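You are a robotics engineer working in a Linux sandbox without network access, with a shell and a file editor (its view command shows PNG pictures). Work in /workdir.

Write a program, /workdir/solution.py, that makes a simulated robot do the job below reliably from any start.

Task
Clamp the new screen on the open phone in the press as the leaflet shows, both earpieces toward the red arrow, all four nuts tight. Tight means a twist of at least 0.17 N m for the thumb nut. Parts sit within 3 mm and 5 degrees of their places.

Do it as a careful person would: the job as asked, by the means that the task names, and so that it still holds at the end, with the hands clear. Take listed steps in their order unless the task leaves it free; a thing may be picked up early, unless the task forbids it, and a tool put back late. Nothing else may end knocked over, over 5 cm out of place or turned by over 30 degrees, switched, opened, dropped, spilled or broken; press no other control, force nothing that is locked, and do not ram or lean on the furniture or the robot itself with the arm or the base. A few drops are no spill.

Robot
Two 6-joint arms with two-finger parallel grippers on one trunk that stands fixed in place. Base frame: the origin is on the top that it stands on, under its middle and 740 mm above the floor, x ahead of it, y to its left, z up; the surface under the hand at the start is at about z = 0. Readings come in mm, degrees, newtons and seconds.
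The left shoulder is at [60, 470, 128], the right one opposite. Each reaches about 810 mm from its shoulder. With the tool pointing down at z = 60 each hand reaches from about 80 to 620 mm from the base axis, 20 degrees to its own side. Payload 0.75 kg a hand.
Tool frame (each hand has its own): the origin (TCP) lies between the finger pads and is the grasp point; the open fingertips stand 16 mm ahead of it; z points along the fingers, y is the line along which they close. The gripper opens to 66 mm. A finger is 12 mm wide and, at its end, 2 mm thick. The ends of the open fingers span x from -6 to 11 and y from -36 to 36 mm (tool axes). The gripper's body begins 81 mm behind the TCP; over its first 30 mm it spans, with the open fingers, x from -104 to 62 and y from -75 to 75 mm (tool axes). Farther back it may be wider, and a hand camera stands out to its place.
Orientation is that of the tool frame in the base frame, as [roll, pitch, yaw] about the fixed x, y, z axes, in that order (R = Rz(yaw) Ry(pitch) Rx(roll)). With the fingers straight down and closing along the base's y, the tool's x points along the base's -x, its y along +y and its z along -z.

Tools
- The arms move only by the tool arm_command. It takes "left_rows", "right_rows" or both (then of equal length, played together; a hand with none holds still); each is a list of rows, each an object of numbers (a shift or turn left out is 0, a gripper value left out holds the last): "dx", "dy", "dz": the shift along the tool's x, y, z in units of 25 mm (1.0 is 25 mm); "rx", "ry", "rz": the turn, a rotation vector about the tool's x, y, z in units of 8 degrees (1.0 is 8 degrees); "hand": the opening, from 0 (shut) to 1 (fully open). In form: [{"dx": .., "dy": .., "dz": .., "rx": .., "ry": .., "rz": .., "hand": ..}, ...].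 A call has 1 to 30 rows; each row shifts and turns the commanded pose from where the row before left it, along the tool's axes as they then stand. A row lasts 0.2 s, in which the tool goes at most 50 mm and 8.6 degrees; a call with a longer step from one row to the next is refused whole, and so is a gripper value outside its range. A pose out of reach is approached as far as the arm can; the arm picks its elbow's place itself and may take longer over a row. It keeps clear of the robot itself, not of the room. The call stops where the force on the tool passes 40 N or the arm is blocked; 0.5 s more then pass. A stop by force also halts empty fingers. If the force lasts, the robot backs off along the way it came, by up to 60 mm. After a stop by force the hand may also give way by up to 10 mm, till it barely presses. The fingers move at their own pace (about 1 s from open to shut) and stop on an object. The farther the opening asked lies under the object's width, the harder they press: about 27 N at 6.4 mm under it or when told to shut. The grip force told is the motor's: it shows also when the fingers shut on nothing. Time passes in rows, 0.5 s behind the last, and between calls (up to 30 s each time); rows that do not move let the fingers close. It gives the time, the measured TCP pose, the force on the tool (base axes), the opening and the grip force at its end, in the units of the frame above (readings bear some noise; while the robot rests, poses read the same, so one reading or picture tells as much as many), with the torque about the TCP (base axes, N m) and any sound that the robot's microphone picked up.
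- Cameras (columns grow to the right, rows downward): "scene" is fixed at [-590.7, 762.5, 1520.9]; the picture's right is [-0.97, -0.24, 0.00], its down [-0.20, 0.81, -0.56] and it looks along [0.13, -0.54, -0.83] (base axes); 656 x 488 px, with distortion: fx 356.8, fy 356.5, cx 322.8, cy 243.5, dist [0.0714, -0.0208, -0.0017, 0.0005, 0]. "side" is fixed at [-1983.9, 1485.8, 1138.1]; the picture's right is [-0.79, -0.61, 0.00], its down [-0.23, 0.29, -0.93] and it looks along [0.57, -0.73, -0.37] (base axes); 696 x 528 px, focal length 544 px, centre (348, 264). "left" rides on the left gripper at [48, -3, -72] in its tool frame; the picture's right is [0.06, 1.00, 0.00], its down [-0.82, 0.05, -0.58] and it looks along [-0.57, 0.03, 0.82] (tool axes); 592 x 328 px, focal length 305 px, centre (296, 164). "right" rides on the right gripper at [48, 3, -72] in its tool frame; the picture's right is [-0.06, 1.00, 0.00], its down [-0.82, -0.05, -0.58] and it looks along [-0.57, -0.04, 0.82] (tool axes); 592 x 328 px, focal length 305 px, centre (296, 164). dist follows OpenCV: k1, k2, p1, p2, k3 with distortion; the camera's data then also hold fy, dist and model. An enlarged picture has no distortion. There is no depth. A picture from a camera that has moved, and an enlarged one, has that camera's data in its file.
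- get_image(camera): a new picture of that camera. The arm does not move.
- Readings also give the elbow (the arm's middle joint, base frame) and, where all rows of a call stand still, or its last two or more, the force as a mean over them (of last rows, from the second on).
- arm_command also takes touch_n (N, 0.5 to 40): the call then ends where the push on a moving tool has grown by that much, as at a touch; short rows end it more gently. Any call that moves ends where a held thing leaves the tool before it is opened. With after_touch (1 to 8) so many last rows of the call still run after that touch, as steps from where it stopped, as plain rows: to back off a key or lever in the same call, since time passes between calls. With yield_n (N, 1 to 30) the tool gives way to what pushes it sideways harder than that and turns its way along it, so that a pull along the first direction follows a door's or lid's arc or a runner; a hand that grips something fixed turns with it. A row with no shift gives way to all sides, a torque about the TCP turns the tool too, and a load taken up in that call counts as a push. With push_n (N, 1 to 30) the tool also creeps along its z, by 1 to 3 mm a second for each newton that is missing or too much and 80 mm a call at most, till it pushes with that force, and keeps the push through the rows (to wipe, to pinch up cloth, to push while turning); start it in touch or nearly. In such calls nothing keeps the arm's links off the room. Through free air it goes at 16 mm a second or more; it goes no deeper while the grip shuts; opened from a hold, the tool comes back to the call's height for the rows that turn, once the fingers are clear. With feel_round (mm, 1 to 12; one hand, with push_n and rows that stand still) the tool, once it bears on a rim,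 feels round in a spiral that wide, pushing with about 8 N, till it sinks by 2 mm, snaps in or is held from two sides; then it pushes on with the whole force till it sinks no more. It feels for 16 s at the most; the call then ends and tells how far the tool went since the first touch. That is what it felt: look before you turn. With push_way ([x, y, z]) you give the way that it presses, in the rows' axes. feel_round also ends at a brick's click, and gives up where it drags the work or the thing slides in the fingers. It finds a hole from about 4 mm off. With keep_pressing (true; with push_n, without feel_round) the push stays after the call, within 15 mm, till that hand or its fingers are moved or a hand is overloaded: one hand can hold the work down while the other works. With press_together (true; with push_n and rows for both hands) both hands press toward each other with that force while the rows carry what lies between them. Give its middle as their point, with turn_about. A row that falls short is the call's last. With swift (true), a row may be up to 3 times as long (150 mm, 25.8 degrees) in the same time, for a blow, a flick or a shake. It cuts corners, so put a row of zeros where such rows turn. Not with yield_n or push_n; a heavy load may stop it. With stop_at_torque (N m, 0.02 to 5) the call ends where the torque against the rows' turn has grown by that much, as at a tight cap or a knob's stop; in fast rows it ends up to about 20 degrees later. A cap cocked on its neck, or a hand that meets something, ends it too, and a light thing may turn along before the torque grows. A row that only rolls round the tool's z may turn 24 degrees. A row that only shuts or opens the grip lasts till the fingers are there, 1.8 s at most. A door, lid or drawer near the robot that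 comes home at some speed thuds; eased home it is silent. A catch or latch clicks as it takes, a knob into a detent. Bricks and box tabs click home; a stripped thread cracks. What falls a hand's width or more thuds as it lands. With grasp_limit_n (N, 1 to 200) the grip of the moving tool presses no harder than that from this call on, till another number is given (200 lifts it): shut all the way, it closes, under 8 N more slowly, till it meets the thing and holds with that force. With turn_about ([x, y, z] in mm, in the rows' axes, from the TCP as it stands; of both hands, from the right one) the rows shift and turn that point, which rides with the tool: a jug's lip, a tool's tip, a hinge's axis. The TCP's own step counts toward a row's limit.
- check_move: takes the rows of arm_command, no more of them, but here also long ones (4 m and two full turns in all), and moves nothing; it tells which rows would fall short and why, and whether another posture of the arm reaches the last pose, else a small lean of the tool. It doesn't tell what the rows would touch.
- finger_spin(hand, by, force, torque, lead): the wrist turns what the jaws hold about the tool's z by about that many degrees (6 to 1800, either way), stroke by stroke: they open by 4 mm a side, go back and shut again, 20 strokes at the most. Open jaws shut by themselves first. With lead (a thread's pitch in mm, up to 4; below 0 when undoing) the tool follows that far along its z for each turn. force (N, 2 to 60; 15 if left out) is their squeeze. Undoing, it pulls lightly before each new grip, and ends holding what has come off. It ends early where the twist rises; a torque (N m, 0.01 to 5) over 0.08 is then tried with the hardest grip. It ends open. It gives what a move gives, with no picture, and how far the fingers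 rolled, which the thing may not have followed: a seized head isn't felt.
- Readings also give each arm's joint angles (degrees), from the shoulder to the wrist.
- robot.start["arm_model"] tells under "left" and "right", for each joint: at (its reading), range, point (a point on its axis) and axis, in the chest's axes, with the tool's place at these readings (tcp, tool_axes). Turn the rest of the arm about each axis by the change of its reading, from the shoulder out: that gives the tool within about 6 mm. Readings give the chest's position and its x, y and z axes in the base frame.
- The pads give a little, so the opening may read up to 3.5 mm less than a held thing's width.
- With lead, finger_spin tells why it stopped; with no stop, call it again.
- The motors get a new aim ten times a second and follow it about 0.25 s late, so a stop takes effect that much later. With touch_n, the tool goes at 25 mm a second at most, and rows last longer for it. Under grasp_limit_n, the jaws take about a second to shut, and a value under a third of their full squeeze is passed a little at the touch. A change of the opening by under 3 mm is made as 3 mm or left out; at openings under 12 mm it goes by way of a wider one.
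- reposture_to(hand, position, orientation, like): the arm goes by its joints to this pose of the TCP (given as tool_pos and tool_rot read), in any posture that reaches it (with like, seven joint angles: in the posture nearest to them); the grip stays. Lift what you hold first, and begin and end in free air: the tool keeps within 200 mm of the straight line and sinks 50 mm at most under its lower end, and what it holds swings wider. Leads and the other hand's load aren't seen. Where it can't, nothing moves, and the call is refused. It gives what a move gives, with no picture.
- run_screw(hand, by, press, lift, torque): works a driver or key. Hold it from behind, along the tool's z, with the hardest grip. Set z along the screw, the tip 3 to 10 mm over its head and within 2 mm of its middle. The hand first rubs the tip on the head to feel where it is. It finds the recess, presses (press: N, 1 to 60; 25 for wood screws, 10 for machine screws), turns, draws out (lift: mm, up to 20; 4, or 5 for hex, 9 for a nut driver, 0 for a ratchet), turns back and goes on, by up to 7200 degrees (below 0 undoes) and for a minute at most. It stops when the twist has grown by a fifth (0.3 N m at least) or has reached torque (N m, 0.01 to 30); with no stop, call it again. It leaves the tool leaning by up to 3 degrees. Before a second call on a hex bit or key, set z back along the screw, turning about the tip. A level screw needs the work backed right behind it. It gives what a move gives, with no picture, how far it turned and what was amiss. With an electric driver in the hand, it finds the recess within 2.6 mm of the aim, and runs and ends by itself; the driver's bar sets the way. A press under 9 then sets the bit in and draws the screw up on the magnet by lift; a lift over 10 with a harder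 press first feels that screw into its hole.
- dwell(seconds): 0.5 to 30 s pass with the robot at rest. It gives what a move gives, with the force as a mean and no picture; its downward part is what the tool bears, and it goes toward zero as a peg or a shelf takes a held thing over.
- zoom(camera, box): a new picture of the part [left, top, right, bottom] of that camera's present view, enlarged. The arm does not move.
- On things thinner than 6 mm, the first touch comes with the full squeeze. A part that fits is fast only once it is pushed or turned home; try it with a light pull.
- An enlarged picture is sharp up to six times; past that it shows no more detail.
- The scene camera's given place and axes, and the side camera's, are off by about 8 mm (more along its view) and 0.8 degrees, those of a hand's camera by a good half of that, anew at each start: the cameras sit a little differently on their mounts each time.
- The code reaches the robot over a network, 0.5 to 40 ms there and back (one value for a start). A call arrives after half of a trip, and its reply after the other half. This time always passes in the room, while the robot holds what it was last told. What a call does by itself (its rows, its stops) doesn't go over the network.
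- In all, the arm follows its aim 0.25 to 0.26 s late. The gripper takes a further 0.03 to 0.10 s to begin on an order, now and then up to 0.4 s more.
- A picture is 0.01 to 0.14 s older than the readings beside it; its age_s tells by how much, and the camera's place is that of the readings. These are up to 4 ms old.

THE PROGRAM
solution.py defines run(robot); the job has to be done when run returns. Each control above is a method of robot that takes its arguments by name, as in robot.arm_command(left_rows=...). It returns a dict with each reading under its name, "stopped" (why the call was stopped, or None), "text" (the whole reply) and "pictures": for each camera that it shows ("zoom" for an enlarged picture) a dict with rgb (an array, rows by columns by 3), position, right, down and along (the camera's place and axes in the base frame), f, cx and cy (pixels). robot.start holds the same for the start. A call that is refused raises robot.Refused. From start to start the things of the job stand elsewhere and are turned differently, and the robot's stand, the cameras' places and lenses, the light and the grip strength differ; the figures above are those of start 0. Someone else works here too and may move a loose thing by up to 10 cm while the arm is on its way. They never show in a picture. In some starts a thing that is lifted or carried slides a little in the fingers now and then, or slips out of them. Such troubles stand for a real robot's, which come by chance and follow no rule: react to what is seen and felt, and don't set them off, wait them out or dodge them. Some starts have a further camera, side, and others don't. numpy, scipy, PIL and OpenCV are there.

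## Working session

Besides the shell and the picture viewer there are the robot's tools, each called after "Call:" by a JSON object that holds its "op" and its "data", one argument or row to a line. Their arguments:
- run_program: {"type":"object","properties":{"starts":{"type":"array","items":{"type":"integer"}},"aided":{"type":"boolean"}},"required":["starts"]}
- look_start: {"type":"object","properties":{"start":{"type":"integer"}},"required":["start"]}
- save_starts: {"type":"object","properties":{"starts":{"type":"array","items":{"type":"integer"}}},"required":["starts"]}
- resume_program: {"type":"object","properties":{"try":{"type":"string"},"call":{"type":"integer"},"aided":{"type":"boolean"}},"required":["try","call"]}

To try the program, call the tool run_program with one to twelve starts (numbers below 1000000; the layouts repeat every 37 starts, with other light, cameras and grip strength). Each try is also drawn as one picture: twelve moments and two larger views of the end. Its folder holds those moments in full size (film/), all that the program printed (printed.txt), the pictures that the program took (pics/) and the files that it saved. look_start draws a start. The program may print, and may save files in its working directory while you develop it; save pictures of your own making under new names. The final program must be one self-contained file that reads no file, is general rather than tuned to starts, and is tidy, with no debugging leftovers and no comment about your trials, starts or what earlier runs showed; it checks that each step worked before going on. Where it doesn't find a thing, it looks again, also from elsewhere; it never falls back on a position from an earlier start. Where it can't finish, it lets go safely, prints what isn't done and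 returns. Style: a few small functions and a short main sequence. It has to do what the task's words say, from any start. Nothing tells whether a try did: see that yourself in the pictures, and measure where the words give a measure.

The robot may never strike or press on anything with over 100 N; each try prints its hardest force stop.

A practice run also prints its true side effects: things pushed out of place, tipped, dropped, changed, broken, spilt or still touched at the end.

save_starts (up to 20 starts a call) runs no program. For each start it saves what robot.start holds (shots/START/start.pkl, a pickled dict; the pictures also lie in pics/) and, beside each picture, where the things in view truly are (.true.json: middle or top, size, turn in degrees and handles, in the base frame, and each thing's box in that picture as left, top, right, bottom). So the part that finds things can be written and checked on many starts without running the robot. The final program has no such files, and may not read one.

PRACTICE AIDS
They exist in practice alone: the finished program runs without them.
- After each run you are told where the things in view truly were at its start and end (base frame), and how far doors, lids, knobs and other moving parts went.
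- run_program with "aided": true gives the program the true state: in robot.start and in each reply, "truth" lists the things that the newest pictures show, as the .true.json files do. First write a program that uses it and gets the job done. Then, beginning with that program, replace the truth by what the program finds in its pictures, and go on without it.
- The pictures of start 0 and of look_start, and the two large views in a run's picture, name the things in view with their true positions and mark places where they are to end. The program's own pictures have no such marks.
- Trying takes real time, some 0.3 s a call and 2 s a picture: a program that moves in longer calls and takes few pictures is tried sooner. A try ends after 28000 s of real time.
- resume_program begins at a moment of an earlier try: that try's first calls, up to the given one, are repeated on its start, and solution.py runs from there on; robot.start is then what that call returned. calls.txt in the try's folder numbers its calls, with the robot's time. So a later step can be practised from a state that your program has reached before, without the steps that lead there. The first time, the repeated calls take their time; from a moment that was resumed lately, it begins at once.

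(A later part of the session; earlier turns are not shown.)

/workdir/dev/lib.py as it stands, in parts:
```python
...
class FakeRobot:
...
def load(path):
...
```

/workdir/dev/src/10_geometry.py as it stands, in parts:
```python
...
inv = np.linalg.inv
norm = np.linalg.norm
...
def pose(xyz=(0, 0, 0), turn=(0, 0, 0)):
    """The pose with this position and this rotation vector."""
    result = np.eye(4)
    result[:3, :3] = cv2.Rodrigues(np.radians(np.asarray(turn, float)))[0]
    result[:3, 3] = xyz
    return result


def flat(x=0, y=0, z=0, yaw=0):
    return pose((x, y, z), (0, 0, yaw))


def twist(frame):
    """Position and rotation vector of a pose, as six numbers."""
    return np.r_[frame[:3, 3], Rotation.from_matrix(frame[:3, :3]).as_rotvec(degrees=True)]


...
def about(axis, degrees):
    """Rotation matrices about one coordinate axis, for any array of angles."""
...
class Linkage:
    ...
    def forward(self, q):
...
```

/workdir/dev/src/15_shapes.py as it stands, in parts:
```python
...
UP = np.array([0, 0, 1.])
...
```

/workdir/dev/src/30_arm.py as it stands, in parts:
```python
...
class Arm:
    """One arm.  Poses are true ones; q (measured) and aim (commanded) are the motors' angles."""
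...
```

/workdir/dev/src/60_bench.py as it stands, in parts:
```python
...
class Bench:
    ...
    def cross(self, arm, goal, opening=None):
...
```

```bash
cd /workdir/dev; cat e5.py e6.py lib.py mock.py; cat b10.py b11.py b12.py
```

```text
KINDS={'press bed':BED,'open phone':PHONE,'new screen':SCREEN,'press pad':PAD,'pressure plate':PLATE,'clamp bar':BAR,'thumb nut':NUT,'guide pin':PIN}
def truth_pose(t):
    y=t['yaw']+(90 if t['name']=='clamp bar' else 0)
    return pose(t['centre'])@flat(yaw=y)@pose(turn=(t['tilt'],0,0))@flat(z=t['size'][2]/2)
def pack(v): return dict(side=v.arm.side,q=v.q,opening=v.opening,rgb=v.rgb.astype(np.uint8),f=v.f,cx=v.centre[0],cy=v.centre[1])
DATA=[]
def setup(robot):
    T=robot.start['truth'];c=np.array([t for t in T if t['name']=='new screen'][0]['centre'])*[1,1,0]+[-43,-219,18]
    b=Bench(robot);press=flat(*c,90);S={};F={};sv=[];cv=[]
    for a in b.arms:a.sync();a.glide(a.home)
    for a,sg in zip(b.arms,(-1,1)):
        vs=[];p=np.array([270,-270 if sg<0 else 190,240])
        for yaw in (150,90,30,-30,-90,-150):
            a.glide(flat(*p,bearing(a,p)-sg*yaw)@DOWN);vs.append(a.picture())
        sv+=vs;S[a]=[]
        for g in calibration_poses(a,press)[::-sg]:
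            a.glide(g);v=a.picture();vs.append(v);cv.append(v);s=sight_press(v,press,True)
            if s:S[a].append(s)
        F[a]=sight_fingers(vs);log('fingers',F[a] is not None,len(S[a]),a.reply['clock'])
        a.glide(raised(a.tool,30));a.glide(a.home)
    press=b.press=calibrate(press,S,F);off=press[:3,3]-c;log(twist(press),c)
    b.fixtures+=[Thing(PRESS,press),Thing(RACK,press@flat(-225,-110,-4)),Thing(TRAY,press@flat(255,-40,-12))]+[Thing(STUD,press@flat(*at,STUD_HEIGHT)) for at in STUDS]
    L=[t for t in T if t['name']=='leaflet'][0]['centre'];b.fixtures.append(Thing(LEAFLET,flat(*L,-90)@pose(turn=(54,0,0))))
    b.things=[Thing(KINDS[t['name']],pose(off)@truth_pose(t)) for t in T if t['name'] in KINDS]
    b.dump=lambda:pickle.dump(dict(start={k:(v if k!='pictures' else {c:{x:y for x,y in p.items() if x!='rgb'} for c,p in v.items()}) for k,v in robot.start.items()},sv=[pack(v) for v in sv],cv=[pack(v) for v in cv],data=DATA,press=press,
        cal={a.side:(a.offsets,a.mount,a.shift) for a in b.arms}),open('log.pkl','wb'))
    return b
def inspect(b,arm,thing,tool,tag='src'):
    k=thing.kind;c=apply(thing.pose,-k.size[2]/2*UP);V=b.vantages(arm,c);q=arm.joints_for(V)
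    last=(abs(q-arm.joints_for(tool))@[1,1,1,1,1,.5]).argmin();rays=unit((V@arm.mount)[:,:3,3]-c)
    first=(np.minimum(norm(rays-rays[last],axis=1),.55)*400-abs(q-q[last])@[1,1,1,1,1,.5]).argmax();views=[]
    for i in(first,last):
        b.travel(arm,V[i],66);views.append(arm.close_up(thing.points(14)))
    g=best_shift(k.shape,thing.pose,views,(6,6,0,0,0,15 if k is NUT else 0),(.5,.5,1,1,1,3))
    f=Fit(k.shape,g,views,(5,5,5,2,2,10));log(' ',tag,k.name,twist(inv(thing.pose)@f.pose),'z',f.pose[2,3].round(1),round(f.match,2))
    DATA.append((tag,k.name,f.pose,[pack(v) for v in views]));thing.pose=f.pose
def feel_hold(b,arm,tag):
    k=arm.load.kind;t=Thing(k,arm.tool@arm.hold);v=arm.close_up(t.points(6));sh=pin_shape(44) if k is PIN else k.shape
    f=Fit(sh,t.pose,[v],(2,2,2,3,3,3));h=inv(v.tool)@f.pose;log('  hold',tag,twist(inv(arm.hold)@h),round(f.match,2),f.count,f.spread(),'abs',twist(h@DOWN),arm.opening)
    DATA.append(('hold',k.name,f.pose,[pack(v)]));return h
def pick(b,thing,targets,lift,pitches=PITCHES):
    P=b.plan(thing,targets,lift,pitches=pitches)
    if not P: log('NO PLAN',thing.kind.name,twist(thing.pose));return
    arm=P[0];inspect(b,arm,thing,thing.pose@P[1]);P=b.plan(thing,targets,lift,[arm],pitches)
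    if not P: log('NO PLAN 2',thing.kind.name,twist(thing.pose));return
    arm,grip,opening,target=P;tool=thing.pose@grip;k=thing.kind;up=k.hold+k.bite+4
    log('pick',k.name,arm.side,'grip',twist(grip@DOWN),opening,arm.joints_for(tool),arm.joints_for(target@grip),arm.reply['clock'])
    b.travel(arm,raised(tool,up+10),opening);arm.hover(raised(tool,up),.9)
    arm.rise(tool[2,3]-arm.tool[2,3]);log('  down',arm.tool[:3,3]-tool[:3,3])
    arm.set_fingers(0);log('  shut',arm.opening,arm.tool[:3,3]-tool[:3,3])
    h=inv(arm.tool)@thing.pose;d=twist(grip@h);arm.hold=inv(grip)@(pose([d[0],0,d[2]],[0,d[4],0]) if len(k.turns)<3 else inv(inv(grip@h)));
    if len(k.turns)>2:
        d=twist(h@grip);arm.hold=pose([d[0],0,d[2]],[0,d[4],0])@inv(grip)
    arm.load=thing;arm.rise(15);return arm,target
def release(b,arm,target):
    t=arm.load;arm.set_fingers(t.kind.size[1]+7);t.pose=target;t.seated=True;arm.load=None
def put(b,arm,target,gate,mode):
    k=arm.load.kind;goal=target@inv(arm.hold);b.travel(arm,arm.leaned(raised(goal,gate+10)))
    arm.hold=feel_hold(b,arm,'over');goal=target@inv(arm.hold);tip=apply(arm.hold,-k.size[2]*UP)
    v=arm.picture();f=Fit(press_shape,b.press,[v],(1,1,1,.1,.1,.2));log('  press',twist(inv(b.press)@f.pose),round(f.match,2),f.count);DATA.append(('press',k.name,f.pose,[pack(v)]))
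    err=lambda:(apply(inv(target),apply(arm.tool,tip))+k.size[2]*UP)
    for n in range(6):
        if not arm.hover(raised(goal,gate+2),.5,tip):log('  hover failed')
        arm.rise(-7,1.5);e=err();log('  probe',n,e,'gate',gate,arm.reply[arm.side+'_contact_force'])
        if e[2]<gate-2.5:break
        if mode=='feel':
            r=b.robot.arm_command(**{arm.side+'_rows':[{}]*3},push_n=6,feel_round=4,push_way=(arm.tool[:3,:3].T@-UP).tolist());arm.read(r);log('  FEEL',r['text'][:400],err());arm.aim,arm.aim_known=arm.aim_for(arm.q,np.zeros(6)),False
            if err()[2]<gate-2:break
    if k is NUT:
        arm.rise(-3,1.5);log('  more',err());return
    arm.rise(-err()[2]-3,2.5);log('  seat',err(),arm.reply[arm.side+'_contact_force']);
    arm.rise(-3,1.5);log('  more',err(),arm.reply[arm.side+'_contact_force']);feel_hold(b,arm,'seated')
    release(b,arm,target)
def run(robot):
    b=setup(robot)
    try: job(b)
    except Exception as e:
        import traceback;log(traceback.format_exc())
    b.dump()
def job(b):
    of=lambda k:[t for t in b.things if t.kind is k and not t.seated];D=12;mode='peck'
    for at in HOLES:
        if not of(PIN):break
        r=pick(b,of(PIN)[0],np.array([b.press@flat(*at,44-D)]),D+10)
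        if r:t=r[0].load;put(b,*r,D,mode);inspect(b,r[0],t,r[0].tool,'dst')
    z=0
    for k in(BED,PHONE,SCREEN,PAD,PLATE):
        gate=STUD_HEIGHT-z;z+=k.size[2];r=pick(b,of(k)[0],np.array([b.press@flat(z=z)]),gate+8)
        if r:t=r[0].load;put(b,*r,gate,mode);inspect(b,r[0],t,r[0].tool,'dst')
    for x in(38.3,-38.3):
        gate=STUD_HEIGHT-z;r=pick(b,of(BAR)[0],np.array([b.press@flat(x,0,z+10,90)]),gate+8)
        if r:t=r[0].load;put(b,*r,gate,mode);inspect(b,r[0],t,r[0].tool,'dst')
    for at in STUDS:
        N=[t for t in of(NUT) if lean_of(t.pose)<20]
        if not N:break
        gate=STUD_HEIGHT-z-10;r=pick(b,N[0],np.array([b.press@flat(*at,z+24)]),gate+8,(0,))
        if r:
            arm=r[0];t=arm.load;put(b,*r,gate,'feel')
            for n in range(4):
                R=b.robot.finger_spin(hand=arm.side,by=1800,torque=.28,lead=1);arm.read(R);log('  SPIN',R['text'][:500],(inv(r[1])@arm.tool@arm.hold)[:3,3],R['clock'])
                if n>=1 and 'twist' in R['text']:break
            arm.aim,arm.aim_known=arm.aim_for(arm.q,np.zeros(6)),False
            release(b,arm,r[1]);inspect(b,arm,t,arm.tool,'dst')
    b.cross(arm,arm.home)

def run(robot):
    rng=np.random.default_rng(1);L=[]
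    def go(a,aim):
        goal=a.links.forward(aim);turn=Rotation.from_matrix(goal[:3,:3]).as_euler('xyz',degrees=True)
        a.read(robot.reposture_to(hand=a.side,position=goal[:3,3].tolist(),orientation=turn.tolist(),like=list(a.reply[a.side+'_joint angles'])));a.aim=aim
    a=Arm(robot,'right' if int(robot.start['right_tool_pos'][0]*10)%2 else 'left');a.sync();log(a.side)
    P=flat(250,-40,150,90);a.glide(P@DOWN);a.sync()
    S=np.array([1,1,-1,1,1,1.])
    for mode in range(6):
      for k in range(14):
        G=P@flat(*rng.normal(0,1.2,3))@DOWN;t=a.joints_for(G);p=a.q;aim=a.aim_for(t,S);c=a.reply['clock']
        if mode==0: go(a,a.aim_for(t-S*.6,-S));go(a,aim)
        if mode==1: a.send([a.aim_for(t-S*.6,-S)]*2);go(a,aim)
        if mode==2: go(a,a.aim_for(t-S*1.5,-S));go(a,aim)
        if mode==3: go(a,a.aim_for(t-S*.6,-S));a.send([aim]*6)
        if mode==4: go(a,a.aim_for(t-S*.6,-S));a.send([aim])
        if mode==5: go(a,a.aim_for(t,np.sign(t-p)))
        q1=a.q;a.read(robot.dwell(seconds=.5))
        L.append((mode,G,t,p,a.aim,q1,a.q,a.tool,a.reply['clock']-c))
    pickle.dump(L,open('log.pkl','wb'))
import glob,pickle,os,sys,time
_d=os.path.dirname(os.path.abspath(__file__))
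for _f in sorted(glob.glob(_d+'/src/*.py')): exec(compile(open(_f).read(),_f,'exec'))
np.set_printoptions(precision=2,suppress=True,linewidth=200)
def draw(view,shape,frame,scale=2,im=None,col=(0,255,0),gamma=.7):
    if im is None: im=cv2.resize(((view.rgb[...,::-1]/255)**gamma*255).astype(np.uint8),None,fx=scale,fy=scale,interpolation=cv2.INTER_CUBIC)
    if shape is None: return im
    p,uv,n,t=outline_in(view,shape,frame)
    if len(p):
        s,ok=find_edges(view,uv,n,t,2)
        for a,b,c in zip(uv,s,ok): cv2.circle(im,tuple((a*scale-.5).round().astype(int).tolist()),1,col if c and abs(b)<.9 else (0,0,255),-1)
    return im
def sheet(ims,cols,path):
    h=max(i.shape[0] for i in ims);w=max(i.shape[1] for i in ims)
    ims=[cv2.copyMakeBorder(i,0,h-i.shape[0],0,w-i.shape[1],0) for i in ims]
    ims=ims+[np.zeros_like(ims[0])]*(-len(ims)%cols)
    cv2.imwrite(path,np.vstack([np.hstack(ims[i:i+cols]) for i in range(0,len(ims),cols)]))
def rd(r,h):
    t=np.eye(4);t[:3,3]=r[h+'_tool_pos'];t[:3,:3]=Rotation.from_euler('xyz',r[h+'_tool_rot'],degrees=True).as_matrix();return t
class FakeRobot:
    def __init__(s,start): s.start=start
def load(path):
    D=pickle.load(open(path,'rb'));r=FakeRobot(D['start']);A={}
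    for s in('left','right'):
        a=A[s]=Arm(r,s)
        if 'cal' in D: a.offsets,a.mount,a.shift=D['cal'][s]
    def un(p):
        if p is None:return None
        a=A[p['side']];a.q=p['q'];a.opening=p['opening'];return View(a,p)
    return D,A,un
from lib import *
import json
class Mock:
    def __init__(s,start):
        s.start=start;s.r=dict(start);s.P={h:rd(start,h) for h in('left','right')};s.r['stopped']=None;s.r['text']='';s.r['clock']=0
    def rep(s):
        for h,P in s.P.items(): s.r[h+'_tool_pos']=P[:3,3];s.r[h+'_tool_rot']=Rotation.from_matrix(P[:3,:3]).as_euler('xyz',degrees=True)
        return dict(s.r)
    def arm_command(s,**k):
        for h in s.P:
            for r in k.get(h+'_rows',[]):
                s.P[h]=s.P[h]@pose([r.get(a,0)*25 for a in('dx','dy','dz')],[r.get(a,0)*8 for a in('rx','ry','rz')]);s.r['clock']+=.2
                if 'hand' in r:s.r[h+'_opening']=r['hand']*66
        s.r['clock']+=.5;return s.rep()
    def reposture_to(s,hand,position,orientation,like):
        s.P[hand]=pose(position,Rotation.from_euler('xyz',orientation,degrees=True).as_rotvec(degrees=True));return s.rep()
KINDS={'press bed':BED,'open phone':PHONE,'new screen':SCREEN,'press pad':PAD,'pressure plate':PLATE,'clamp bar':BAR,'thumb nut':NUT,'guide pin':PIN}
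def truth_pose(t):
    y=t['yaw']+(90 if t['name']=='clamp bar' else 0)
    return pose(t['centre'])@flat(yaw=y)@pose(turn=(t['tilt'],0,0))@flat(z=t['size'][2]/2)
def truths(s):
    out=[]
    for f in glob.glob(f'/workdir/shots/{s}/pics/*.true.json'):
        T=json.load(open(f));T=T if isinstance(T,list) else T.get('things',T)
        for t in T:
            if not any(t['name']==u['name'] and t['centre']==u['centre'] for u in out):out.append(t)
    return out
def bench(s):
    st=pickle.load(open(f'/workdir/shots/{s}/start.pkl','rb'));b=Bench(Mock(st));T=truths(s)
    c=np.array([t for t in T if t['name']=='new screen'][0]['centre'])*[1,1,0]+[-42,-219,18];press=b.press=flat(*c,90)
    b.fixtures+=[Thing(PRESS,press),Thing(RACK,press@flat(-225,-110,-4)),Thing(TRAY,press@flat(255,-40,-12))]+[Thing(STUD,press@flat(*at,STUD_HEIGHT)) for at in STUDS]
    L=[t for t in T if t['name']=='leaflet'][0]['centre'];b.fixtures.append(Thing(LEAFLET,flat(*L,-90)@pose(turn=(54,0,0))))
    b.things=[Thing(KINDS[t['name']],truth_pose(t)) for t in T if t['name'] in KINDS and t['name']!='guide pin']
    b.things+=[Thing(PIN,press@flat(-169-38*i,-132,30)) for i in range(4)]
    return b
def log(*a):print(*a)
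import lib;lib.log=log
if __name__=='__main__':
  for s in map(int,sys.argv[1:]):
    b=bench(s);print('==',s,b.press[:2,3]);of=lambda k:[t for t in b.things if t.kind is k and not t.seated];todo=[(PIN,b.press@flat(*at,32),22,PITCHES) for at in HOLES];z=0
    for k in(BED,PHONE,SCREEN,PAD,PLATE):todo.append((k,b.press@flat(z=z+k.size[2]),STUD_HEIGHT-z+8,PITCHES));z+=k.size[2]
    todo+=[(BAR,b.press@flat(x,0,45,90),25,PITCHES) for x in(38.3,-38.3)]+[(NUT,b.press@flat(*at,59),15,(0,)) for at in STUDS];out=[]
    for k,tg,lift,ps in todo:
        if not of(k):continue
        t=of(k)[0];t0=time.time();P=b.plan(t,tg[None],lift,pitches=ps);dt=time.time()-t0
        if P:
            arm,g,o,T=P;d=twist(inv(DOWN)@inv(flat(yaw=yaw_of(g@DOWN)))@g);out.append(f'{k.name[-5:]}:{arm.side[0]} p{d[4]:.0f} o{o:.0f} z{g[2,3]:.1f} {dt:.1f}s')
            V=b.vantages(arm,t.pose[:3,3]);b.travel(arm,raised(t.pose@g,20),o);arm.load=t;arm.hold=inv(g);b.travel(arm,arm.leaned(raised(T@g,lift)));arm.load=None
            if len(V)<6:out.append(f'V{len(V)}')
        else: out.append(f'{k.name[-5:]}:NONE{t.pose[:3,3].round()} {dt:.1f}s')
        t.pose=tg;t.seated=True
    print(' | '.join(out))
from lib import *
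from b5 import fitdims
K={k.name:k for k in(PIN,BED,PHONE,SCREEN,PAD,PLATE,BAR,NUT)}
T={'bed':(8,RED),'phone':(8,BLUE),'screen':(3,-DARK),'pad':(8,GREEN),'pressure plate':(8,ANY)}
res={}
for st in (6,18,2):
    D,A,un=load(f'../runs/014_start{st}/log.pkl');ims=[];hs=[]
    for tag,name,P,V in D['data']:
        V=[un(v) for v in V];k=K[name]
        if tag=='src':
            if name in T:
                h,t=T[name];g,P2,s,m=fitdims(lambda g:prism(np.vstack([oblong(122,58,g[2],3,t)])*1+(lambda r:np.c_[np.sign(r[:,:2])*[(g[0]-122)/2,(g[1]-58)/2],np.zeros((len(r),10))])(oblong(122,58,g[2],3,t)),g[3]),(122,58,7.9,h),P,V,(5,5,5,2,2,3),(2,2,.5,1))
            elif k is BAR: g,P2,s,m=fitdims(lambda g:bar_shape(g),(89.9,17.9,1.9,32.8,3.6),P,V,(5,5,5,2,2,3),(1,1,.01,1,1))
            elif k is NUT: g,P2,s,m=fitdims(lambda g:nut_shape(g),(12.5,9,7,3.2),P,V,(5,5,5,1,1,10),(1,1,1,1))
            else: g,P2,s,m=fitdims(lambda g:pin_shape(g[3],g),(5,3.6,2,34),P,V,(5,5,5,1,1,10),(1,1,1,1))
            res.setdefault(name,[]).append(np.r_[g,P2[2,3],m])
            if k is not PIN and k is not NUT: ims+=[draw(v,k.shape,P,.75) for v in V]
        if tag=='hold': hs.append(draw(V[0],pin_shape(44) if k is PIN else k.shape,P,.75))
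    sheet(ims,4,f'../pics/a{st}.png');sheet(hs[4:],4,f'../pics/h{st}.png')
for n,r in res.items(): print(n);print(np.array(r) if len(r)<7 else np.c_[np.median(r,0),np.std(r,0)].T)
from lib import *
D,A,un=load(f'../runs/014_start18/log.pkl');hs=[]
for tag,name,P,V in D['data'][:20]:
    v=un(V[0])
    if tag=='hold': hs.append(draw(v,pin_shape(44),P,.75,gamma=.5))
    if tag=='press': hs.append(draw(v,press_shape,D['press'],.75,gamma=.5))
sheet(hs,3,f'../pics/a.png')
from lib import *
import lib
lib.log=lambda *a:None
K={k.name:k for k in(PIN,BED,PHONE,SCREEN,PAD,PLATE,BAR,NUT)}
out={}
for st in (6,18,2):
    D,A,un=load(f'../runs/014_start{st}/log.pkl');press=D['press'];placed=[];S={a:[] for a in A.values()};tags={a:[] for a in A.values()};F={}
    for a in A.values(): F[a]=sight_fingers([un(p) for p in D['sv']+D['cv'] if p['side']==a.side])
    def add(v,tag,hide=()):
        for t in hide+[Thing(STUD,press@flat(*at,STUD_HEIGHT)) for at in STUDS]: v.hide(t.points(1))
        f,s=sight(press_shape,press,v,(30,30,20,5,5,5),(7,4.5,3,2))
        if f.match>.7 and f.count>35: S[v.arm].append(s);tags[v.arm].append((tag,f.match,f.count))
    for p in D['cv']:add(un(p),'cal',[])
    for p in D['sv']:add(un(p),'survey',[])
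    for tag,name,P,V in D['data']:
        if tag=='dst':placed.append(Thing(K[name],P))
        if tag=='hold':held=Thing(K[name],P)
        if tag=='press' and len(placed)<6: add(un(V[0]),name,placed+[held])
    print('start',st)
    for a in A.values():
        for (v,seen,W),t in zip(S[a],tags[a]):
            e=twist(inv(press)@v.pose@seen);sp=np.sqrt(np.diag(inv(W.T@W)))
            print(a.side[0],t[0][:6].ljust(6),round(t[1],2),int(t[2]),e,'chi',norm(W@e).round(1),'sp',sp[:3])
    out[st]=({a.side:[(v.q,seen,W,t) for (v,seen,W),t in zip(S[a],tags[a])] for a in A.values()},{a.side:F[a][1:] for a in A.values()},D['start'],press)
pickle.dump(out,open('sight014.pkl','wb'))
```

View /workdir/start0/pics/000_scene.png

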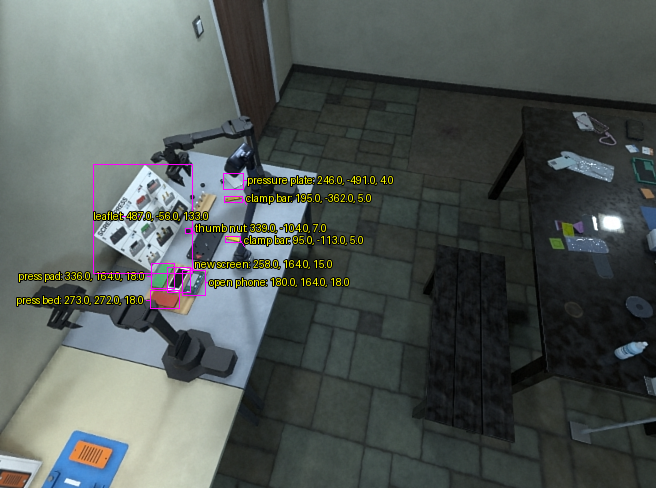

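```bash
cd /workdir/dev; cat > c1.py <<'E'
from lib import *
O=pickle.load(open('sight014.pkl','rb'))
def study(st,side,terms,use=lambda t:True,verbose=False):
    S,F,start,press=O[st];r=FakeRobot(start);a=Arm(r,side);L=a.links
    q=np.array([s[0] for s in S[side]]);seen=np.array([s[1] for s in S[side]]);W=np.array([s[2] for s in S[side]]);tags=[s[3][0] for s in S[side]]
    m=np.array([use(t) for t in tags])
    def torque(q):
        T=L.forward(q);out=np.zeros(q.shape)
        s2=np.sin(np.radians(q[...,1]+L.crank));s3=np.sin(np.radians(q[...,1]+q[...,2]))
        # hand gravity torque
        waist=about(2,q[...,0]);fore=waist@about(1,q[...,1]+q[...,2]-90);r4=fore@about(0,q[...,3])
        arm=T[...,:3,2]*.09+T[...,:3,0]*-.005
        g=np.cross(arm,-UP)*9.8*.9
        out[...,3]=(g*fore[...,0]).sum(-1);out[...,4]=(g*r4[...,1]).sum(-1);out[...,5]=(g*T[...,:3,2]).sum(-1)
        out[...,2]=(g*waist[...,1]).sum(-1)+s3*.3*9.8*1.3;out[...,1]=out[...,2]+s2*.3*9.8*2.2
        return out
    tq=torque(q)
    doubt=dict(off=[1.2,1.2,1.2,4,4,4],mount=[5,5,5,.5,.5,.5],shift=[8,8,3],yaw=[1.],flex=[.1,.2,1,1],tilt=[.5,.5],link=[2,2,2],gain=[.01]*6,sign=[.3,.3])
    names=['off','mount','shift','yaw']+terms;d=np.concatenate([doubt[n] for n in names]);cut=np.cumsum([len(doubt[n]) for n in names])[:-1]
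    up,fo,ha=L.upper,L.fore,L.hand
    def miss(x):
        p=dict(zip(names,np.split(x,cut)));qq=q+p['off']
        if 'flex' in p: qq=qq+tq*np.r_[0,p['flex'],0]
        if 'gain' in p: qq=qq+(q-q.mean(0))*p['gain']
        if 'sign' in p: qq=qq+np.tanh(tq*20)*np.r_[0,0,0,p['sign'],0]
        if 'link' in p: L.upper,L.fore,L.hand=np.array([up,fo,ha])+p['link']
        T=L.forward(qq)
        if 'tilt' in p: T=pose(L.shoulder)@pose(turn=(*p['tilt'],0))@pose(-L.shoulder)@T
        mount=pose(p['mount'][:3],p['mount'][3:])@a.stated_mount
        M=inv(pose(p['shift'])@T@mount@seen)@press@flat(yaw=p['yaw'][0])
        return np.c_[M[:,:3,3],Rotation.from_matrix(M[:,:3,:3]).as_rotvec(degrees=True)],mount,p
    def err(x):
        M,mount,p=miss(x)
        return np.r_[x/d,(W@M[...,None])[m].ravel(),F[side][1]@twist(inv(mount@F[side][0]))]
    b=least_squares(err,np.zeros(len(d)),x_scale=d);b=least_squares(err,b.x,x_scale=d,loss='soft_l1',f_scale=2)
    M,_,p=miss(b.x);chi=norm(W@M[...,None],axis=(1,2))
    print(st,side[0],terms,'cost %.1f n%d'%(b.cost,m.sum()),{k:p[k] for k in terms},'chi',chi.round(1) if verbose else '')
    if verbose>1:
        for t,e,c,qq,t4 in zip(tags,M,chi,q,tq):print('   ',t[:5].ljust(5),e,round(c,1),qq.round(0),t4[3:5])
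    return b.cost
if __name__=='__main__':
  for terms in ([],['flex'],['tilt'],['link'],['gain'],['sign'],['flex','sign']):
    print('TOTAL',sum(study(st,side,terms) for st in O for side in('left','right')))
E
python c1.py
```

```text
6 l [] cost 29.0 n13 {} chi 
6 r [] cost 91.2 n16 {} chi 
18 l [] cost 38.6 n13 {} chi 
18 r [] cost 28.1 n15 {} chi 
2 l [] cost 17.9 n12 {} chi 
2 r [] cost 21.1 n12 {} chi 
TOTAL 225.90245267458664
6 l ['flex'] cost 27.4 n13 {'flex': array([ 0.  , -0.11, -0.14,  0.13])} chi 
6 r ['flex'] cost 86.9 n16 {'flex': array([ 0.03,  0.05,  0.29, -0.06])} chi 
18 l ['flex'] cost 35.2 n13 {'flex': array([0.02, 0.08, 0.  , 0.03])} chi 
18 r ['flex'] cost 23.3 n15 {'flex': array([ 0.01, -0.07, -0.05,  0.25])} chi 
2 l ['flex'] cost 17.1 n12 {'flex': array([-0.01,  0.03, -0.07,  0.07])} chi 
2 r ['flex'] cost 19.5 n12 {'flex': array([-0.01, -0.05,  0.04,  0.08])} chi 
TOTAL 209.34950905442352
6 l ['tilt'] cost 16.6 n13 {'tilt': array([-0.13, -0.47])} chi 
6 r ['tilt'] cost 28.8 n16 {'tilt': array([-0.5 , -0.73])} chi 
18 l ['tilt'] cost 21.5 n13 {'tilt': array([-0.11, -0.48])} chi 
18 r ['tilt'] cost 22.9 n15 {'tilt': array([ 0.27, -0.29])} chi 
2 l ['tilt'] cost 15.9 n12 {'tilt': array([-0.37, -0.11])} chi 
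2 r ['tilt'] cost 19.9 n12 {'tilt': array([-0.12, -0.04])} chi 
TOTAL 125.5750424300756
6 l ['link'] cost 25.7 n13 {'link': array([-0.8 , -0.41,  0.17])} chi 
6 r ['link'] cost 80.6 n16 {'link': array([-1.48, -1.02, -1.43])} chi 
18 l ['link'] cost 34.7 n13 {'link': array([-0.13, -1.02, -0.29])} chi 
18 r ['link'] cost 27.3 n15 {'link': array([-0.26, -0.31, -0.48])} chi 
2 l ['link'] cost 17.0 n12 {'link': array([-0.57, -0.4 , -0.75])} chi 
2 r ['link'] cost 19.2 n12 {'link': array([-0.25,  0.35, -0.42])} chi 
TOTAL 204.53060252074178
6 l ['gain'] cost 25.7 n13 {'gain': array([-0., -0., -0.,  0., -0., -0.])} chi 
6 r ['gain'] cost 78.2 n16 {'gain': array([ 0., -0., -0., -0., -0., -0.])} chi 
18 l ['gain'] cost 33.6 n13 {'gain': array([ 0.,  0., -0.,  0., -0., -0.])} chi 
18 r ['gain'] cost 21.6 n15 {'gain': array([-0.,  0.,  0.,  0., -0., -0.])} chi 
2 l ['gain'] cost 16.5 n12 {'gain': array([-0., -0., -0.,  0., -0., -0.])} chi 
2 r ['gain'] cost 19.1 n12 {'gain': array([-0., -0.,  0., -0.,  0., -0.])} chi 
TOTAL 194.66813034795913
6 l ['sign'] cost 27.8 n13 {'sign': array([-0.03, -0.01])} chi 
6 r ['sign'] cost 87.9 n16 {'sign': array([0.05, 0.01])} chi 
18 l ['sign'] cost 38.1 n13 {'sign': array([-0.02,  0.  ])} chi 
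18 r ['sign'] cost 24.4 n15 {'sign': array([-0.01,  0.04])} chi 
2 l ['sign'] cost 17.0 n12 {'sign': array([0.02, 0.06])} chi 
2 r ['sign'] cost 20.0 n12 {'sign': array([0.03, 0.  ])} chi 
TOTAL 215.20988948429198
6 l ['flex', 'sign'] cost 27.1 n13 {'flex': array([ 0.  , -0.09, -0.08,  0.17]), 'sign': array([-0.02, -0.02])} chi 
6 r ['flex', 'sign'] cost 83.7 n16 {'flex': array([ 0.03,  0.06,  0.09, -0.24]), 'sign': array([0.07, 0.05])} chi 
18 l ['flex', 'sign'] cost 34.7 n13 {'flex': array([ 0.02,  0.07, -0.07,  0.13]), 'sign': array([ 0.02, -0.02])} chi 
18 r ['flex', 'sign'] cost 22.7 n15 {'flex': array([ 0.01, -0.08, -0.07,  0.15]), 'sign': array([0.01, 0.03])} chi 
2 l ['flex', 'sign'] cost 15.7 n12 {'flex': array([-0.01,  0.03, -0.24,  0.07]), 'sign': array([0.05, 0.02])} chi 
2 r ['flex', 'sign'] cost 19.1 n12 {'flex': array([-0.01, -0.03, -0.07,  0.13]), 'sign': array([ 0.04, -0.02])} chi 
TOTAL 202.95126356689278
```

```bash
cd /workdir/dev; cat > c2.py <<'E'
from c1 import *
for terms in (['tilt','flex'],['tilt','link'],['tilt','gain'],['tilt','sign']):
    print('TOTAL',sum(study(st,side,terms) for st in O for side in('left','right')))
for st in O:
    for side in('left','right'): study(st,side,['tilt'],lambda t:t in('cal',),2 if side=='right' else 1)
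E
python c2.py | cut -c1-170
```

```text
6 l ['tilt', 'flex'] cost 15.9 n13 {'tilt': array([-0.16, -0.5 ]), 'flex': array([-0.01, -0.06, -0.03, -0.05])} chi 
6 r ['tilt', 'flex'] cost 28.1 n16 {'tilt': array([-0.63, -0.67]), 'flex': array([ 0.01, -0.04, -0.01,  0.05])} chi 
18 l ['tilt', 'flex'] cost 20.2 n13 {'tilt': array([-0.07, -0.46]), 'flex': array([ 0.01,  0.1 ,  0.03, -0.  ])} chi 
18 r ['tilt', 'flex'] cost 20.6 n15 {'tilt': array([ 0.2 , -0.23]), 'flex': array([ 0.01, -0.05,  0.  ,  0.2 ])} chi 
2 l ['tilt', 'flex'] cost 15.0 n12 {'tilt': array([-0.54, -0.24]), 'flex': array([-0.  ,  0.06,  0.15,  0.06])} chi 
2 r ['tilt', 'flex'] cost 18.1 n12 {'tilt': array([ 0.17, -0.25]), 'flex': array([-0.01, -0.03,  0.17,  0.07])} chi 
TOTAL 118.04846013347384
6 l ['tilt', 'link'] cost 15.5 n13 {'tilt': array([-0.06, -0.43]), 'link': array([-0.36,  0.04,  0.31])} chi 
6 r ['tilt', 'link'] cost 25.3 n16 {'tilt': array([-0.56, -0.66]), 'link': array([-0.77, -0.63, -0.4 ])} chi 
18 l ['tilt', 'link'] cost 20.3 n13 {'tilt': array([-0.03, -0.44]), 'link': array([ 0.14, -0.47, -0.18])} chi 
18 r ['tilt', 'link'] cost 22.0 n15 {'tilt': array([ 0.33, -0.3 ]), 'link': array([-0.05, -0.03, -0.51])} chi 
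2 l ['tilt', 'link'] cost 14.8 n12 {'tilt': array([-0.42, -0.17]), 'link': array([-0.29, -0.18, -0.81])} chi 
2 r ['tilt', 'link'] cost 18.1 n12 {'tilt': array([-0.04, -0.1 ]), 'link': array([-0.22,  0.34, -0.45])} chi 
TOTAL 116.04439467838345
6 l ['tilt', 'gain'] cost 15.6 n13 {'tilt': array([-0.11, -0.47]), 'gain': array([-0., -0.,  0., -0.,  0., -0.])} chi 
6 r ['tilt', 'gain'] cost 25.7 n16 {'tilt': array([-0.61, -0.64]), 'gain': array([-0., -0., -0., -0., -0., -0.])} chi 
18 l ['tilt', 'gain'] cost 20.2 n13 {'tilt': array([-0.08, -0.45]), 'gain': array([ 0.,  0., -0., -0., -0., -0.])} chi 
18 r ['tilt', 'gain'] cost 19.2 n15 {'tilt': array([ 0.18, -0.22]), 'gain': array([-0.,  0.,  0., -0., -0., -0.])} chi 
2 l ['tilt', 'gain'] cost 14.7 n12 {'tilt': array([-0.44, -0.17]), 'gain': array([ 0., -0., -0., -0., -0., -0.])} chi 
2 r ['tilt', 'gain'] cost 17.7 n12 {'tilt': array([ 0.14, -0.25]), 'gain': array([-0., -0.,  0., -0.,  0.,  0.])} chi 
TOTAL 113.1300432056129
6 l ['tilt', 'sign'] cost 16.4 n13 {'tilt': array([-0.1 , -0.46]), 'sign': array([-0.01, -0.01])} chi 
6 r ['tilt', 'sign'] cost 28.8 n16 {'tilt': array([-0.53, -0.72]), 'sign': array([-0.01,  0.  ])} chi 
18 l ['tilt', 'sign'] cost 21.2 n13 {'tilt': array([-0.12, -0.49]), 'sign': array([0.01, 0.01])} chi 
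18 r ['tilt', 'sign'] cost 19.6 n15 {'tilt': array([ 0.32, -0.29]), 'sign': array([0.01, 0.04])} chi 
2 l ['tilt', 'sign'] cost 14.8 n12 {'tilt': array([-0.44, -0.18]), 'sign': array([0.03, 0.04])} chi 
2 r ['tilt', 'sign'] cost 18.4 n12 {'tilt': array([ 0.1 , -0.22]), 'sign': array([ 0.05, -0.01])} chi 
TOTAL 119.03415660237141
6 l ['tilt'] cost 14.0 n9 {'tilt': array([-0.1 , -0.48])} chi [2.  0.9 1.8 0.9 1.3 1.1 1.4 1.5 0.8 1.2 1.9 1.4 2. ]
6 r ['tilt'] cost 18.4 n9 {'tilt': array([-0.51, -0.71])} chi [0.7 2.2 1.7 1.1 1.6 1.8 3.2 1.3 1.8 4.4 4.1 2.3 1.7 1.6 2.5 2.8]
    cal   [-0.05  0.03  0.04  0.11  0.05 -0.01] 0.7 [ 68.  -5. 114.  12.  47. 112.] [-0.08  0.3 ]
    cal   [-0.07  0.27 -0.13  0.07  0.16 -0.15] 2.2 [ 76.  42.  42.  -1. 113.  87.] [ 0.06 -0.24]
    cal   [ 0.21  0.04 -0.21 -0.15 -0.   -0.05] 1.7 [53. 19. 81. 24. 91. 22.] [-0.3  -0.12]
    cal   [-0.04  0.02  0.07 -0.05 -0.08  0.09] 1.1 [ 61. -12. 128.  19.  43.  -0.] [-0.15  0.3 ]
    cal   [-0.25  0.08  0.28 -0.   -0.17  0.04] 1.6 [70. 15. 94.  0. 71.  0.] [-0.    0.04]
    cal   [ 0.29  0.04 -0.14  0.01 -0.04 -0.03] 1.8 [ 47.  28.  74.  22.  94. -83.] [-0.33 -0.2 ]
    cal   [-0.25 -0.24 -0.18  0.06 -0.34  0.23] 3.2 [ 86.  11.  94. -27.  79. -37.] [ 0.31 -0.03]
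    cal   [-0.03 -0.05 -0.17 -0.02  0.09  0.07] 1.3 [  45.   13.   97.   28.   69. -135.] [-0.36 -0.05]
    cal   [-0.15  0.06  0.09 -0.23  0.07 -0.06] 1.8 [  82.   32.   60.  -24.   99. -108.] [ 0.28 -0.15]
    surve [-0.28 -1.69  2.78 -0.84 -0.38 -0.23] 4.4 [  44.  -13.  102.    0.   91. -150.] [-0.02 -0.04]
    surve [ 0.89 -0.58  0.    0.18 -0.03  0.02] 4.1 [ 44. -13. 102.  -0.  91. -90.] [-0.04  0.  ]
    surve [ 1.16 -0.4  -0.8  -0.14 -0.15  0.03] 2.3 [ 44. -13. 102.  -0.  91. -30.] [-0.02  0.04]
    guide [-0.04  0.46  0.37 -0.12  0.13 -0.16] 1.7 [72. 31. 74.  6. 74. 11.] [-0.07  0.04]
    guide [-0.18  0.25  0.   -0.19 -0.23 -0.03] 1.6 [ 68.  33.  70.   6.  76. -21.] [-0.1   0.04]
    guide [-0.12  0.23  0.49  0.05  0.    0.08] 2.5 [ 65.  10. 109.   6.  62. -24.] [-0.08  0.03]
    guide [-0.37  0.41  0.54 -0.13 -0.2   0.06] 2.8 [ 61.  12. 106.   6.  63. -28.] [-0.08  0.03]
18 l ['tilt'] cost 16.0 n9 {'tilt': array([-0.11, -0.54])} chi [1.1 1.7 0.9 1.6 1.6 1.1 1.1 0.5 1.2 1.6 2.6 3.1 2. ]
18 r ['tilt'] cost 15.3 n9 {'tilt': array([ 0.14, -0.17])} chi [1.  1.5 1.4 2.1 1.3 2.2 1.5 1.  1.1 3.  1.9 5.  4.5 3.1 1.2]
    cal   [ 0.12 -0.08  0.16  0.18  0.05  0.03] 1.0 [ 72.  12.  93.  11.  51. 113.] [-0.08  0.3 ]
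    cal   [-0.01  0.04 -0.15 -0.08  0.19 -0.07] 1.5 [76. 39. 54. -0. 87. 82.] [0.04 0.  ]
    cal   [ 0.09 -0.17 -0.17  0.05 -0.07  0.03] 1.4 [ 60.  42.  44.  25. 104.  31.] [-0.31 -0.07]
    cal   [ 0.06  0.19  0.21 -0.16 -0.08  0.07] 2.1 [ 67.   5. 108.  17.  44.   4.] [-0.14  0.32]
    cal   [-0.09  0.04  0.04 -0.02  0.14 -0.04] 1.3 [73. 34. 64.  0. 82. -0.] [-0.    0.05]
    cal   [-0.47  0.07 -0.06  0.14  0.03 -0.  ] 2.2 [ 80.   4. 109. -18.  44.  -3.] [0.15 0.32]
    cal   [-0.02 -0.08  0.07 -0.12 -0.2  -0.02] 1.5 [ 87.  40.  49. -25. 101. -30.] [ 0.32 -0.08]
    cal   [ 0.04 -0.3   0.23  0.04  0.07  0.02] 1.0 [ 56.  37.  54.  19.  91. -97.] [-0.3  -0.03]
    cal   [ 0.04  0.07 -0.    0.19 -0.03 -0.04] 1.1 [  74.   11.   94.  -11.   50. -114.] [0.08 0.31]
    surve [ 0.65 -1.23  1.67 -0.04 -1.38 -0.76] 3.0 [  44.  -13.  102.    0.   91. -150.] [-0.02 -0.04]
    surve [ 4.32  1.13 -3.25  0.59 -0.4  -0.16] 1.9 [ 44. -13. 102.  -0.  91. -90.] [-0.04  0.  ]
    surve [ 0.6  -0.13  0.92 -0.82  0.05 -0.05] 5.0 [ 44. -13. 102.  -0.  91. -30.] [-0.02  0.04]
    surve [ 0.96 -0.4   1.05 -1.03 -1.14  0.17] 4.5 [ 44. -13. 102.  -0.  91.  30.] [0.02 0.04]
    guide [-0.37  0.61 -0.17 -0.14 -0.01 -0.22] 3.1 [76. 57. 29. -6. 85. 18.] [0.1  0.18]
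    guide [-0.11  0.12 -0.11  0.15  0.13  0.05] 1.2 [ 75.  28.  83.  -5.  68. -13.] [0.04 0.06]
2 l ['tilt'] cost 11.9 n9 {'tilt': array([-0.27, -0.06])} chi [1.4 1.1 1.  1.3 1.1 1.5 1.7 0.9 1.4 2.1 1.4 2. ]
2 r ['tilt'] cost 17.0 n9 {'tilt': array([-0.14, -0.02])} chi [0.9 2.3 1.7 0.9 1.  1.3 0.9 1.2 1.4 2.2 1.5 1.3]
    cal   [ 0.03  0.3   0.19  0.04 -0.08  0.04] 0.9 [ 74.  41.  51. -26.  92. 140.] [ 0.37 -0.08]
    cal   [ 0.18 -0.34  0.09  0.23  0.08 -0.09] 2.3 [45. 33. 67. 20. 80. 88.] [-0.22 -0.  ]
    cal   [-0.06  0.19  0.33 -0.05  0.02 -0.03] 1.7 [ 73.  46.  42. -23. 106.  76.] [ 0.34 -0.16]
    cal   [ 0.    0.1  -0.01  0.04  0.1  -0.04] 0.9 [ 58.   0. 114.  -1.  39.  45.] [0.04 0.38]
    cal   [ 0.03 -0.03 -0.25  0.12 -0.07 -0.01] 1.0 [40. 34. 57. 25. 98. 28.] [-0.31 -0.09]
    cal   [-0.05  0.08  0.16  0.23  0.01  0.07] 1.3 [54. 29. 71. -0. 80.  1.] [0.   0.04]
    cal   [-0.41  0.47 -0.16 -0.24 -0.25 -0.3 ] 0.9 [ 34.  44.  45.  23. 104. -76.] [-0.34 -0.16]
    cal   [-0.    0.11 -0.04 -0.1  -0.1   0.02] 1.2 [ 62.  32.  68. -20.  80. -88.] [ 0.22 -0.  ]
    cal   [-0.07 -0.3   0.09 -0.   -0.02  0.01] 1.4 [  33.   40.   53.   26.   91. -141.] [-0.37 -0.08]
    surve [-2.41  0.94  4.62  1.67 -1.    0.41] 2.2 [ 44. -13. 102.  -0.  91. -90.] [-0.04  0.01]
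    surve [ 0.27  0.04  0.24  0.2   0.08 -0.02] 1.5 [ 44. -13. 102.  -0.  91. -30.] [-0.02  0.03]
    guide [ 0.24  0.24  0.   -0.15  0.08 -0.11] 1.3 [58. 47. 48. -6. 80. 27.] [0.1  0.11]
```

```bash
cd /workdir/runs/014_start18; ls; wc -l calls.txt; grep -n "finger_spin\|feel" calls.txt | head -30 | cut -c1-220; grep -A3 "SPIN" out.txt | head -20 | cut -c1-200; cat printed.txt | head
```

```text
calls.txt
film
film.png
log.pkl
out.txt
pics
printed.txt
solution.py
776 calls.txt
636:636 894.1 s finger_spin
637:637 955.0 s finger_spin
691:691 1089.8 s finger_spin
692:692 1091.8 s finger_spin
693:693 1093.8 s finger_spin
694:694 1095.8 s finger_spin
760:760 1258.4 s finger_spin
761:761 1260.4 s finger_spin
762:762 1262.4 s finger_spin
763:763 1264.4 s finger_spin
  SPIN clock: 894.1
left_tool_pos: [189.8, 82.2, 78.5]
left_tool_rot: [-174.8, 0.8, -33.9]
left_contact_force: [2.6, -4.3, 1.4]
--
  SPIN clock: 955.0
left_tool_pos: [187.7, 81.2, 77.6]
left_tool_rot: [-174.2, -0.5, -21.3]
left_contact_force: [1.0, -3.0, 1.7]
--
  SPIN clock: 1089.8
left_tool_pos: [320.2, 474.4, 229.6]
left_tool_rot: [178.1, -0.7, 177.6]
left_contact_force: [0.0, -0.6, 0.0]
--
  SPIN clock: 1091.8
left_tool_pos: [320.2, 474.5, 229.6]
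left_tool_rot: [178.1, -0.7, 177.6]
left_contact_force: [0.6, -0.4, -0.6]
--
```

```bash
cd /workdir/runs/014_start18; sed -n 612,642p calls.txt | cut -c1-160; grep -n -B14 -m1 "SPIN" out.txt | cut -c1-200; grep "FEEL\|SPIN" -A22 out.txt | grep -v "^left_\|^right_\|^chest" | cut -c1-160 | head -40
```

```text
612 824.7 s arm_command
613 825.4 s arm_command
614 825.4 s zoom
615 826.6 s arm_command
616 828.1 s arm_command
617 829.8 s arm_command
618 831.5 s arm_command
619 833.3 s arm_command
620 834.2 s arm_command
621 835.9 s arm_command
622 837.6 s arm_command
623 840.1 s arm_command
624 841.0 s arm_command
625 841.7 s arm_command
626 841.7 s zoom
627 842.5 s arm_command
628 842.5 s get_image
629 844.2 s arm_command
630 845.9 s arm_command
631 847.6 s arm_command
632 849.3 s arm_command
633 850.9 s arm_command
634 867.6 s arm_command
635 868.7 s arm_command
636 894.1 s finger_spin
637 955.0 s finger_spin
638 956.1 s arm_command
639 957.6 s arm_command
640 958.4 s reposture_to
641 960.7 s arm_command
642 961.4 s arm_command
247-  probe 0 [ 0.44 -0.1   6.06] gate 7.399999999999999 [-1.0, 3.2, 11.7]
248-  FEEL clock: 867.6
249-left_tool_pos: [188.7, 78.4, 83.8]
250-left_tool_rot: [176.4, -1.6, 101.9]
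251-left_contact_force: [-7.5, 15.8, 5.2]
252-left_mean force: [-1.96, -0.42, 12.14]
253-left_ft_torque: [-0.38, 0.08, 0.06]
254-left_opening: 23.8
255-left_finger_force: 33.3
256-left_joint angles: [73.6, 16.1, 0.0, 96.8, -4.0, 68.6, -3.1]
257-left_elbow: [100.1, 335.1, 399.9]
258-right_tool_pos: [329.0, -472.4, 229.3]
259-right_tool_rot: [-175.4, 1 [-0.62 -1.46  2.84]
260-  more [-1.37 -1.58  1.24]
261:  SPIN clock: 894.1
  FEEL clock: 867.6
  more [-1.37 -1.58  1.24]
  SPIN clock: 894.1
  SPIN clock: 955.0
  dst thumb nut [-4.02  0.69  0.31  0.51  0.97 -1.31] z 77.3 0.27
NO PLAN thumb nut [ 243.36 -273.95   14.      0.      0.    -69.  ]
  src thumb nut [-2.8  -6.56 -0.46 -0.76 -0.74 18.16] z 13.5 0.52
pick thumb nut right grip [  0.   -0.    5.4   0.   -0.  105. ] 37.0 [ 50.96  -0.45 134.98  -5.11  44.71  -1.56] [77.64 30.82 73.49 -4.47 73.97 64.29] 986.1
   hover [ 2.36 -1.24  0.32] lead [2.41 0.59 4.  ] [0.26 0.52 0.23]
   hover [ 0.84 -0.85 -0.44] lead [3.   0.   3.69] [0.27 0.19 0.04]
   hover [-0.21  0.95 -0.02] lead [2.86 0.66 3.68] [0.37 0.18 0.15]
  down [-2.85 -2.16 -2.21]
--
  FEEL clock: 1031.6
   hover [-3.79 -0.44  0.97] lead [ 0.82 -0.55  2.41] [0.05 0.24 0.41]
   hover [-3.55 -0.49  1.  ] lead [-1.66 -0.89  3.11] [-0.54  0.09  0.44]
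   hover [-2.93 -0.14  0.7 ] lead [-3.71 -1.    3.6 ] [-0.02  0.13  0.52]
   hover [-1.75 -0.19  1.  ] lead [-4.   -1.13  4.  ] [-0.2   0.12  0.63]
   hover [-0.78  0.15  1.03] lead [-4.   -1.02  4.  ] [-0.08  0.02  0.64]
  probe 1 [-0.79  2.24  5.88] gate 7.399999999999999 [-1.8, 7.6, 23.2]
  FEEL clock: 1054.5
  more [-2.09  3.42  1.88]
  SPIN clock: 1089.8
  SPIN clock: 1091.8
  SPIN clock: 1093.8
  SPIN clock: 1095.8
  dst thumb nut [ -0.92  -1.02  -1.77  -0.26  -0.41 -15.85] z 75.2 0.21
  src thumb nut [-0.92 -4.49  0.3  -0.68  0.44 -2.48] z 14.3 0.65
pick thumb nut right grip [  0.   -0.    5.4   0.   -0.  165. ] 37.0 [ 69.12  18.22 107.68  -3.46  52.4  -14.79] [70.53 35.06 66.17 -4.47 77.05 87.18] 1123.6
   hover [ 4.84  1.08 -2.86] lead [-0.61 -0.27  2.  ] [-0.15  0.11  0.52]
   hover [-0.05 -0.34  0.54] lead [-0.65 -0.5   2.38] [-0.04  0.09  0.65]
  down [-0.1  -0.54 -0.68]
  shut 22.2 [-0.4  -1.06 -2.46]
  hold over [-0.24  0.26  0.28 -0.01 -1.96  3.24] 0.55 24.0 [0.36 0.13 0.59 0.85 0.94 1.84] abs [ -1.42  -0.19   2.65   2.3   -0.43 161.74] 22.0
--
  FEEL clock: 1159.0
   hover [ 1.58 -0.38  1.57] lead [ 1.2  -0.33  3.95] [0.35 0.16 0.31]
   hover [-0.54 -0.18  0.3 ] lead [ 0.82 -0.45  4.  ] [0.23 0.07 0.19]
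  probe 1 [0.36 0.01 5.92] gate 7.399999999999999 [1.8, 4.3, 19.0]
  FEEL clock: 1180.7
```

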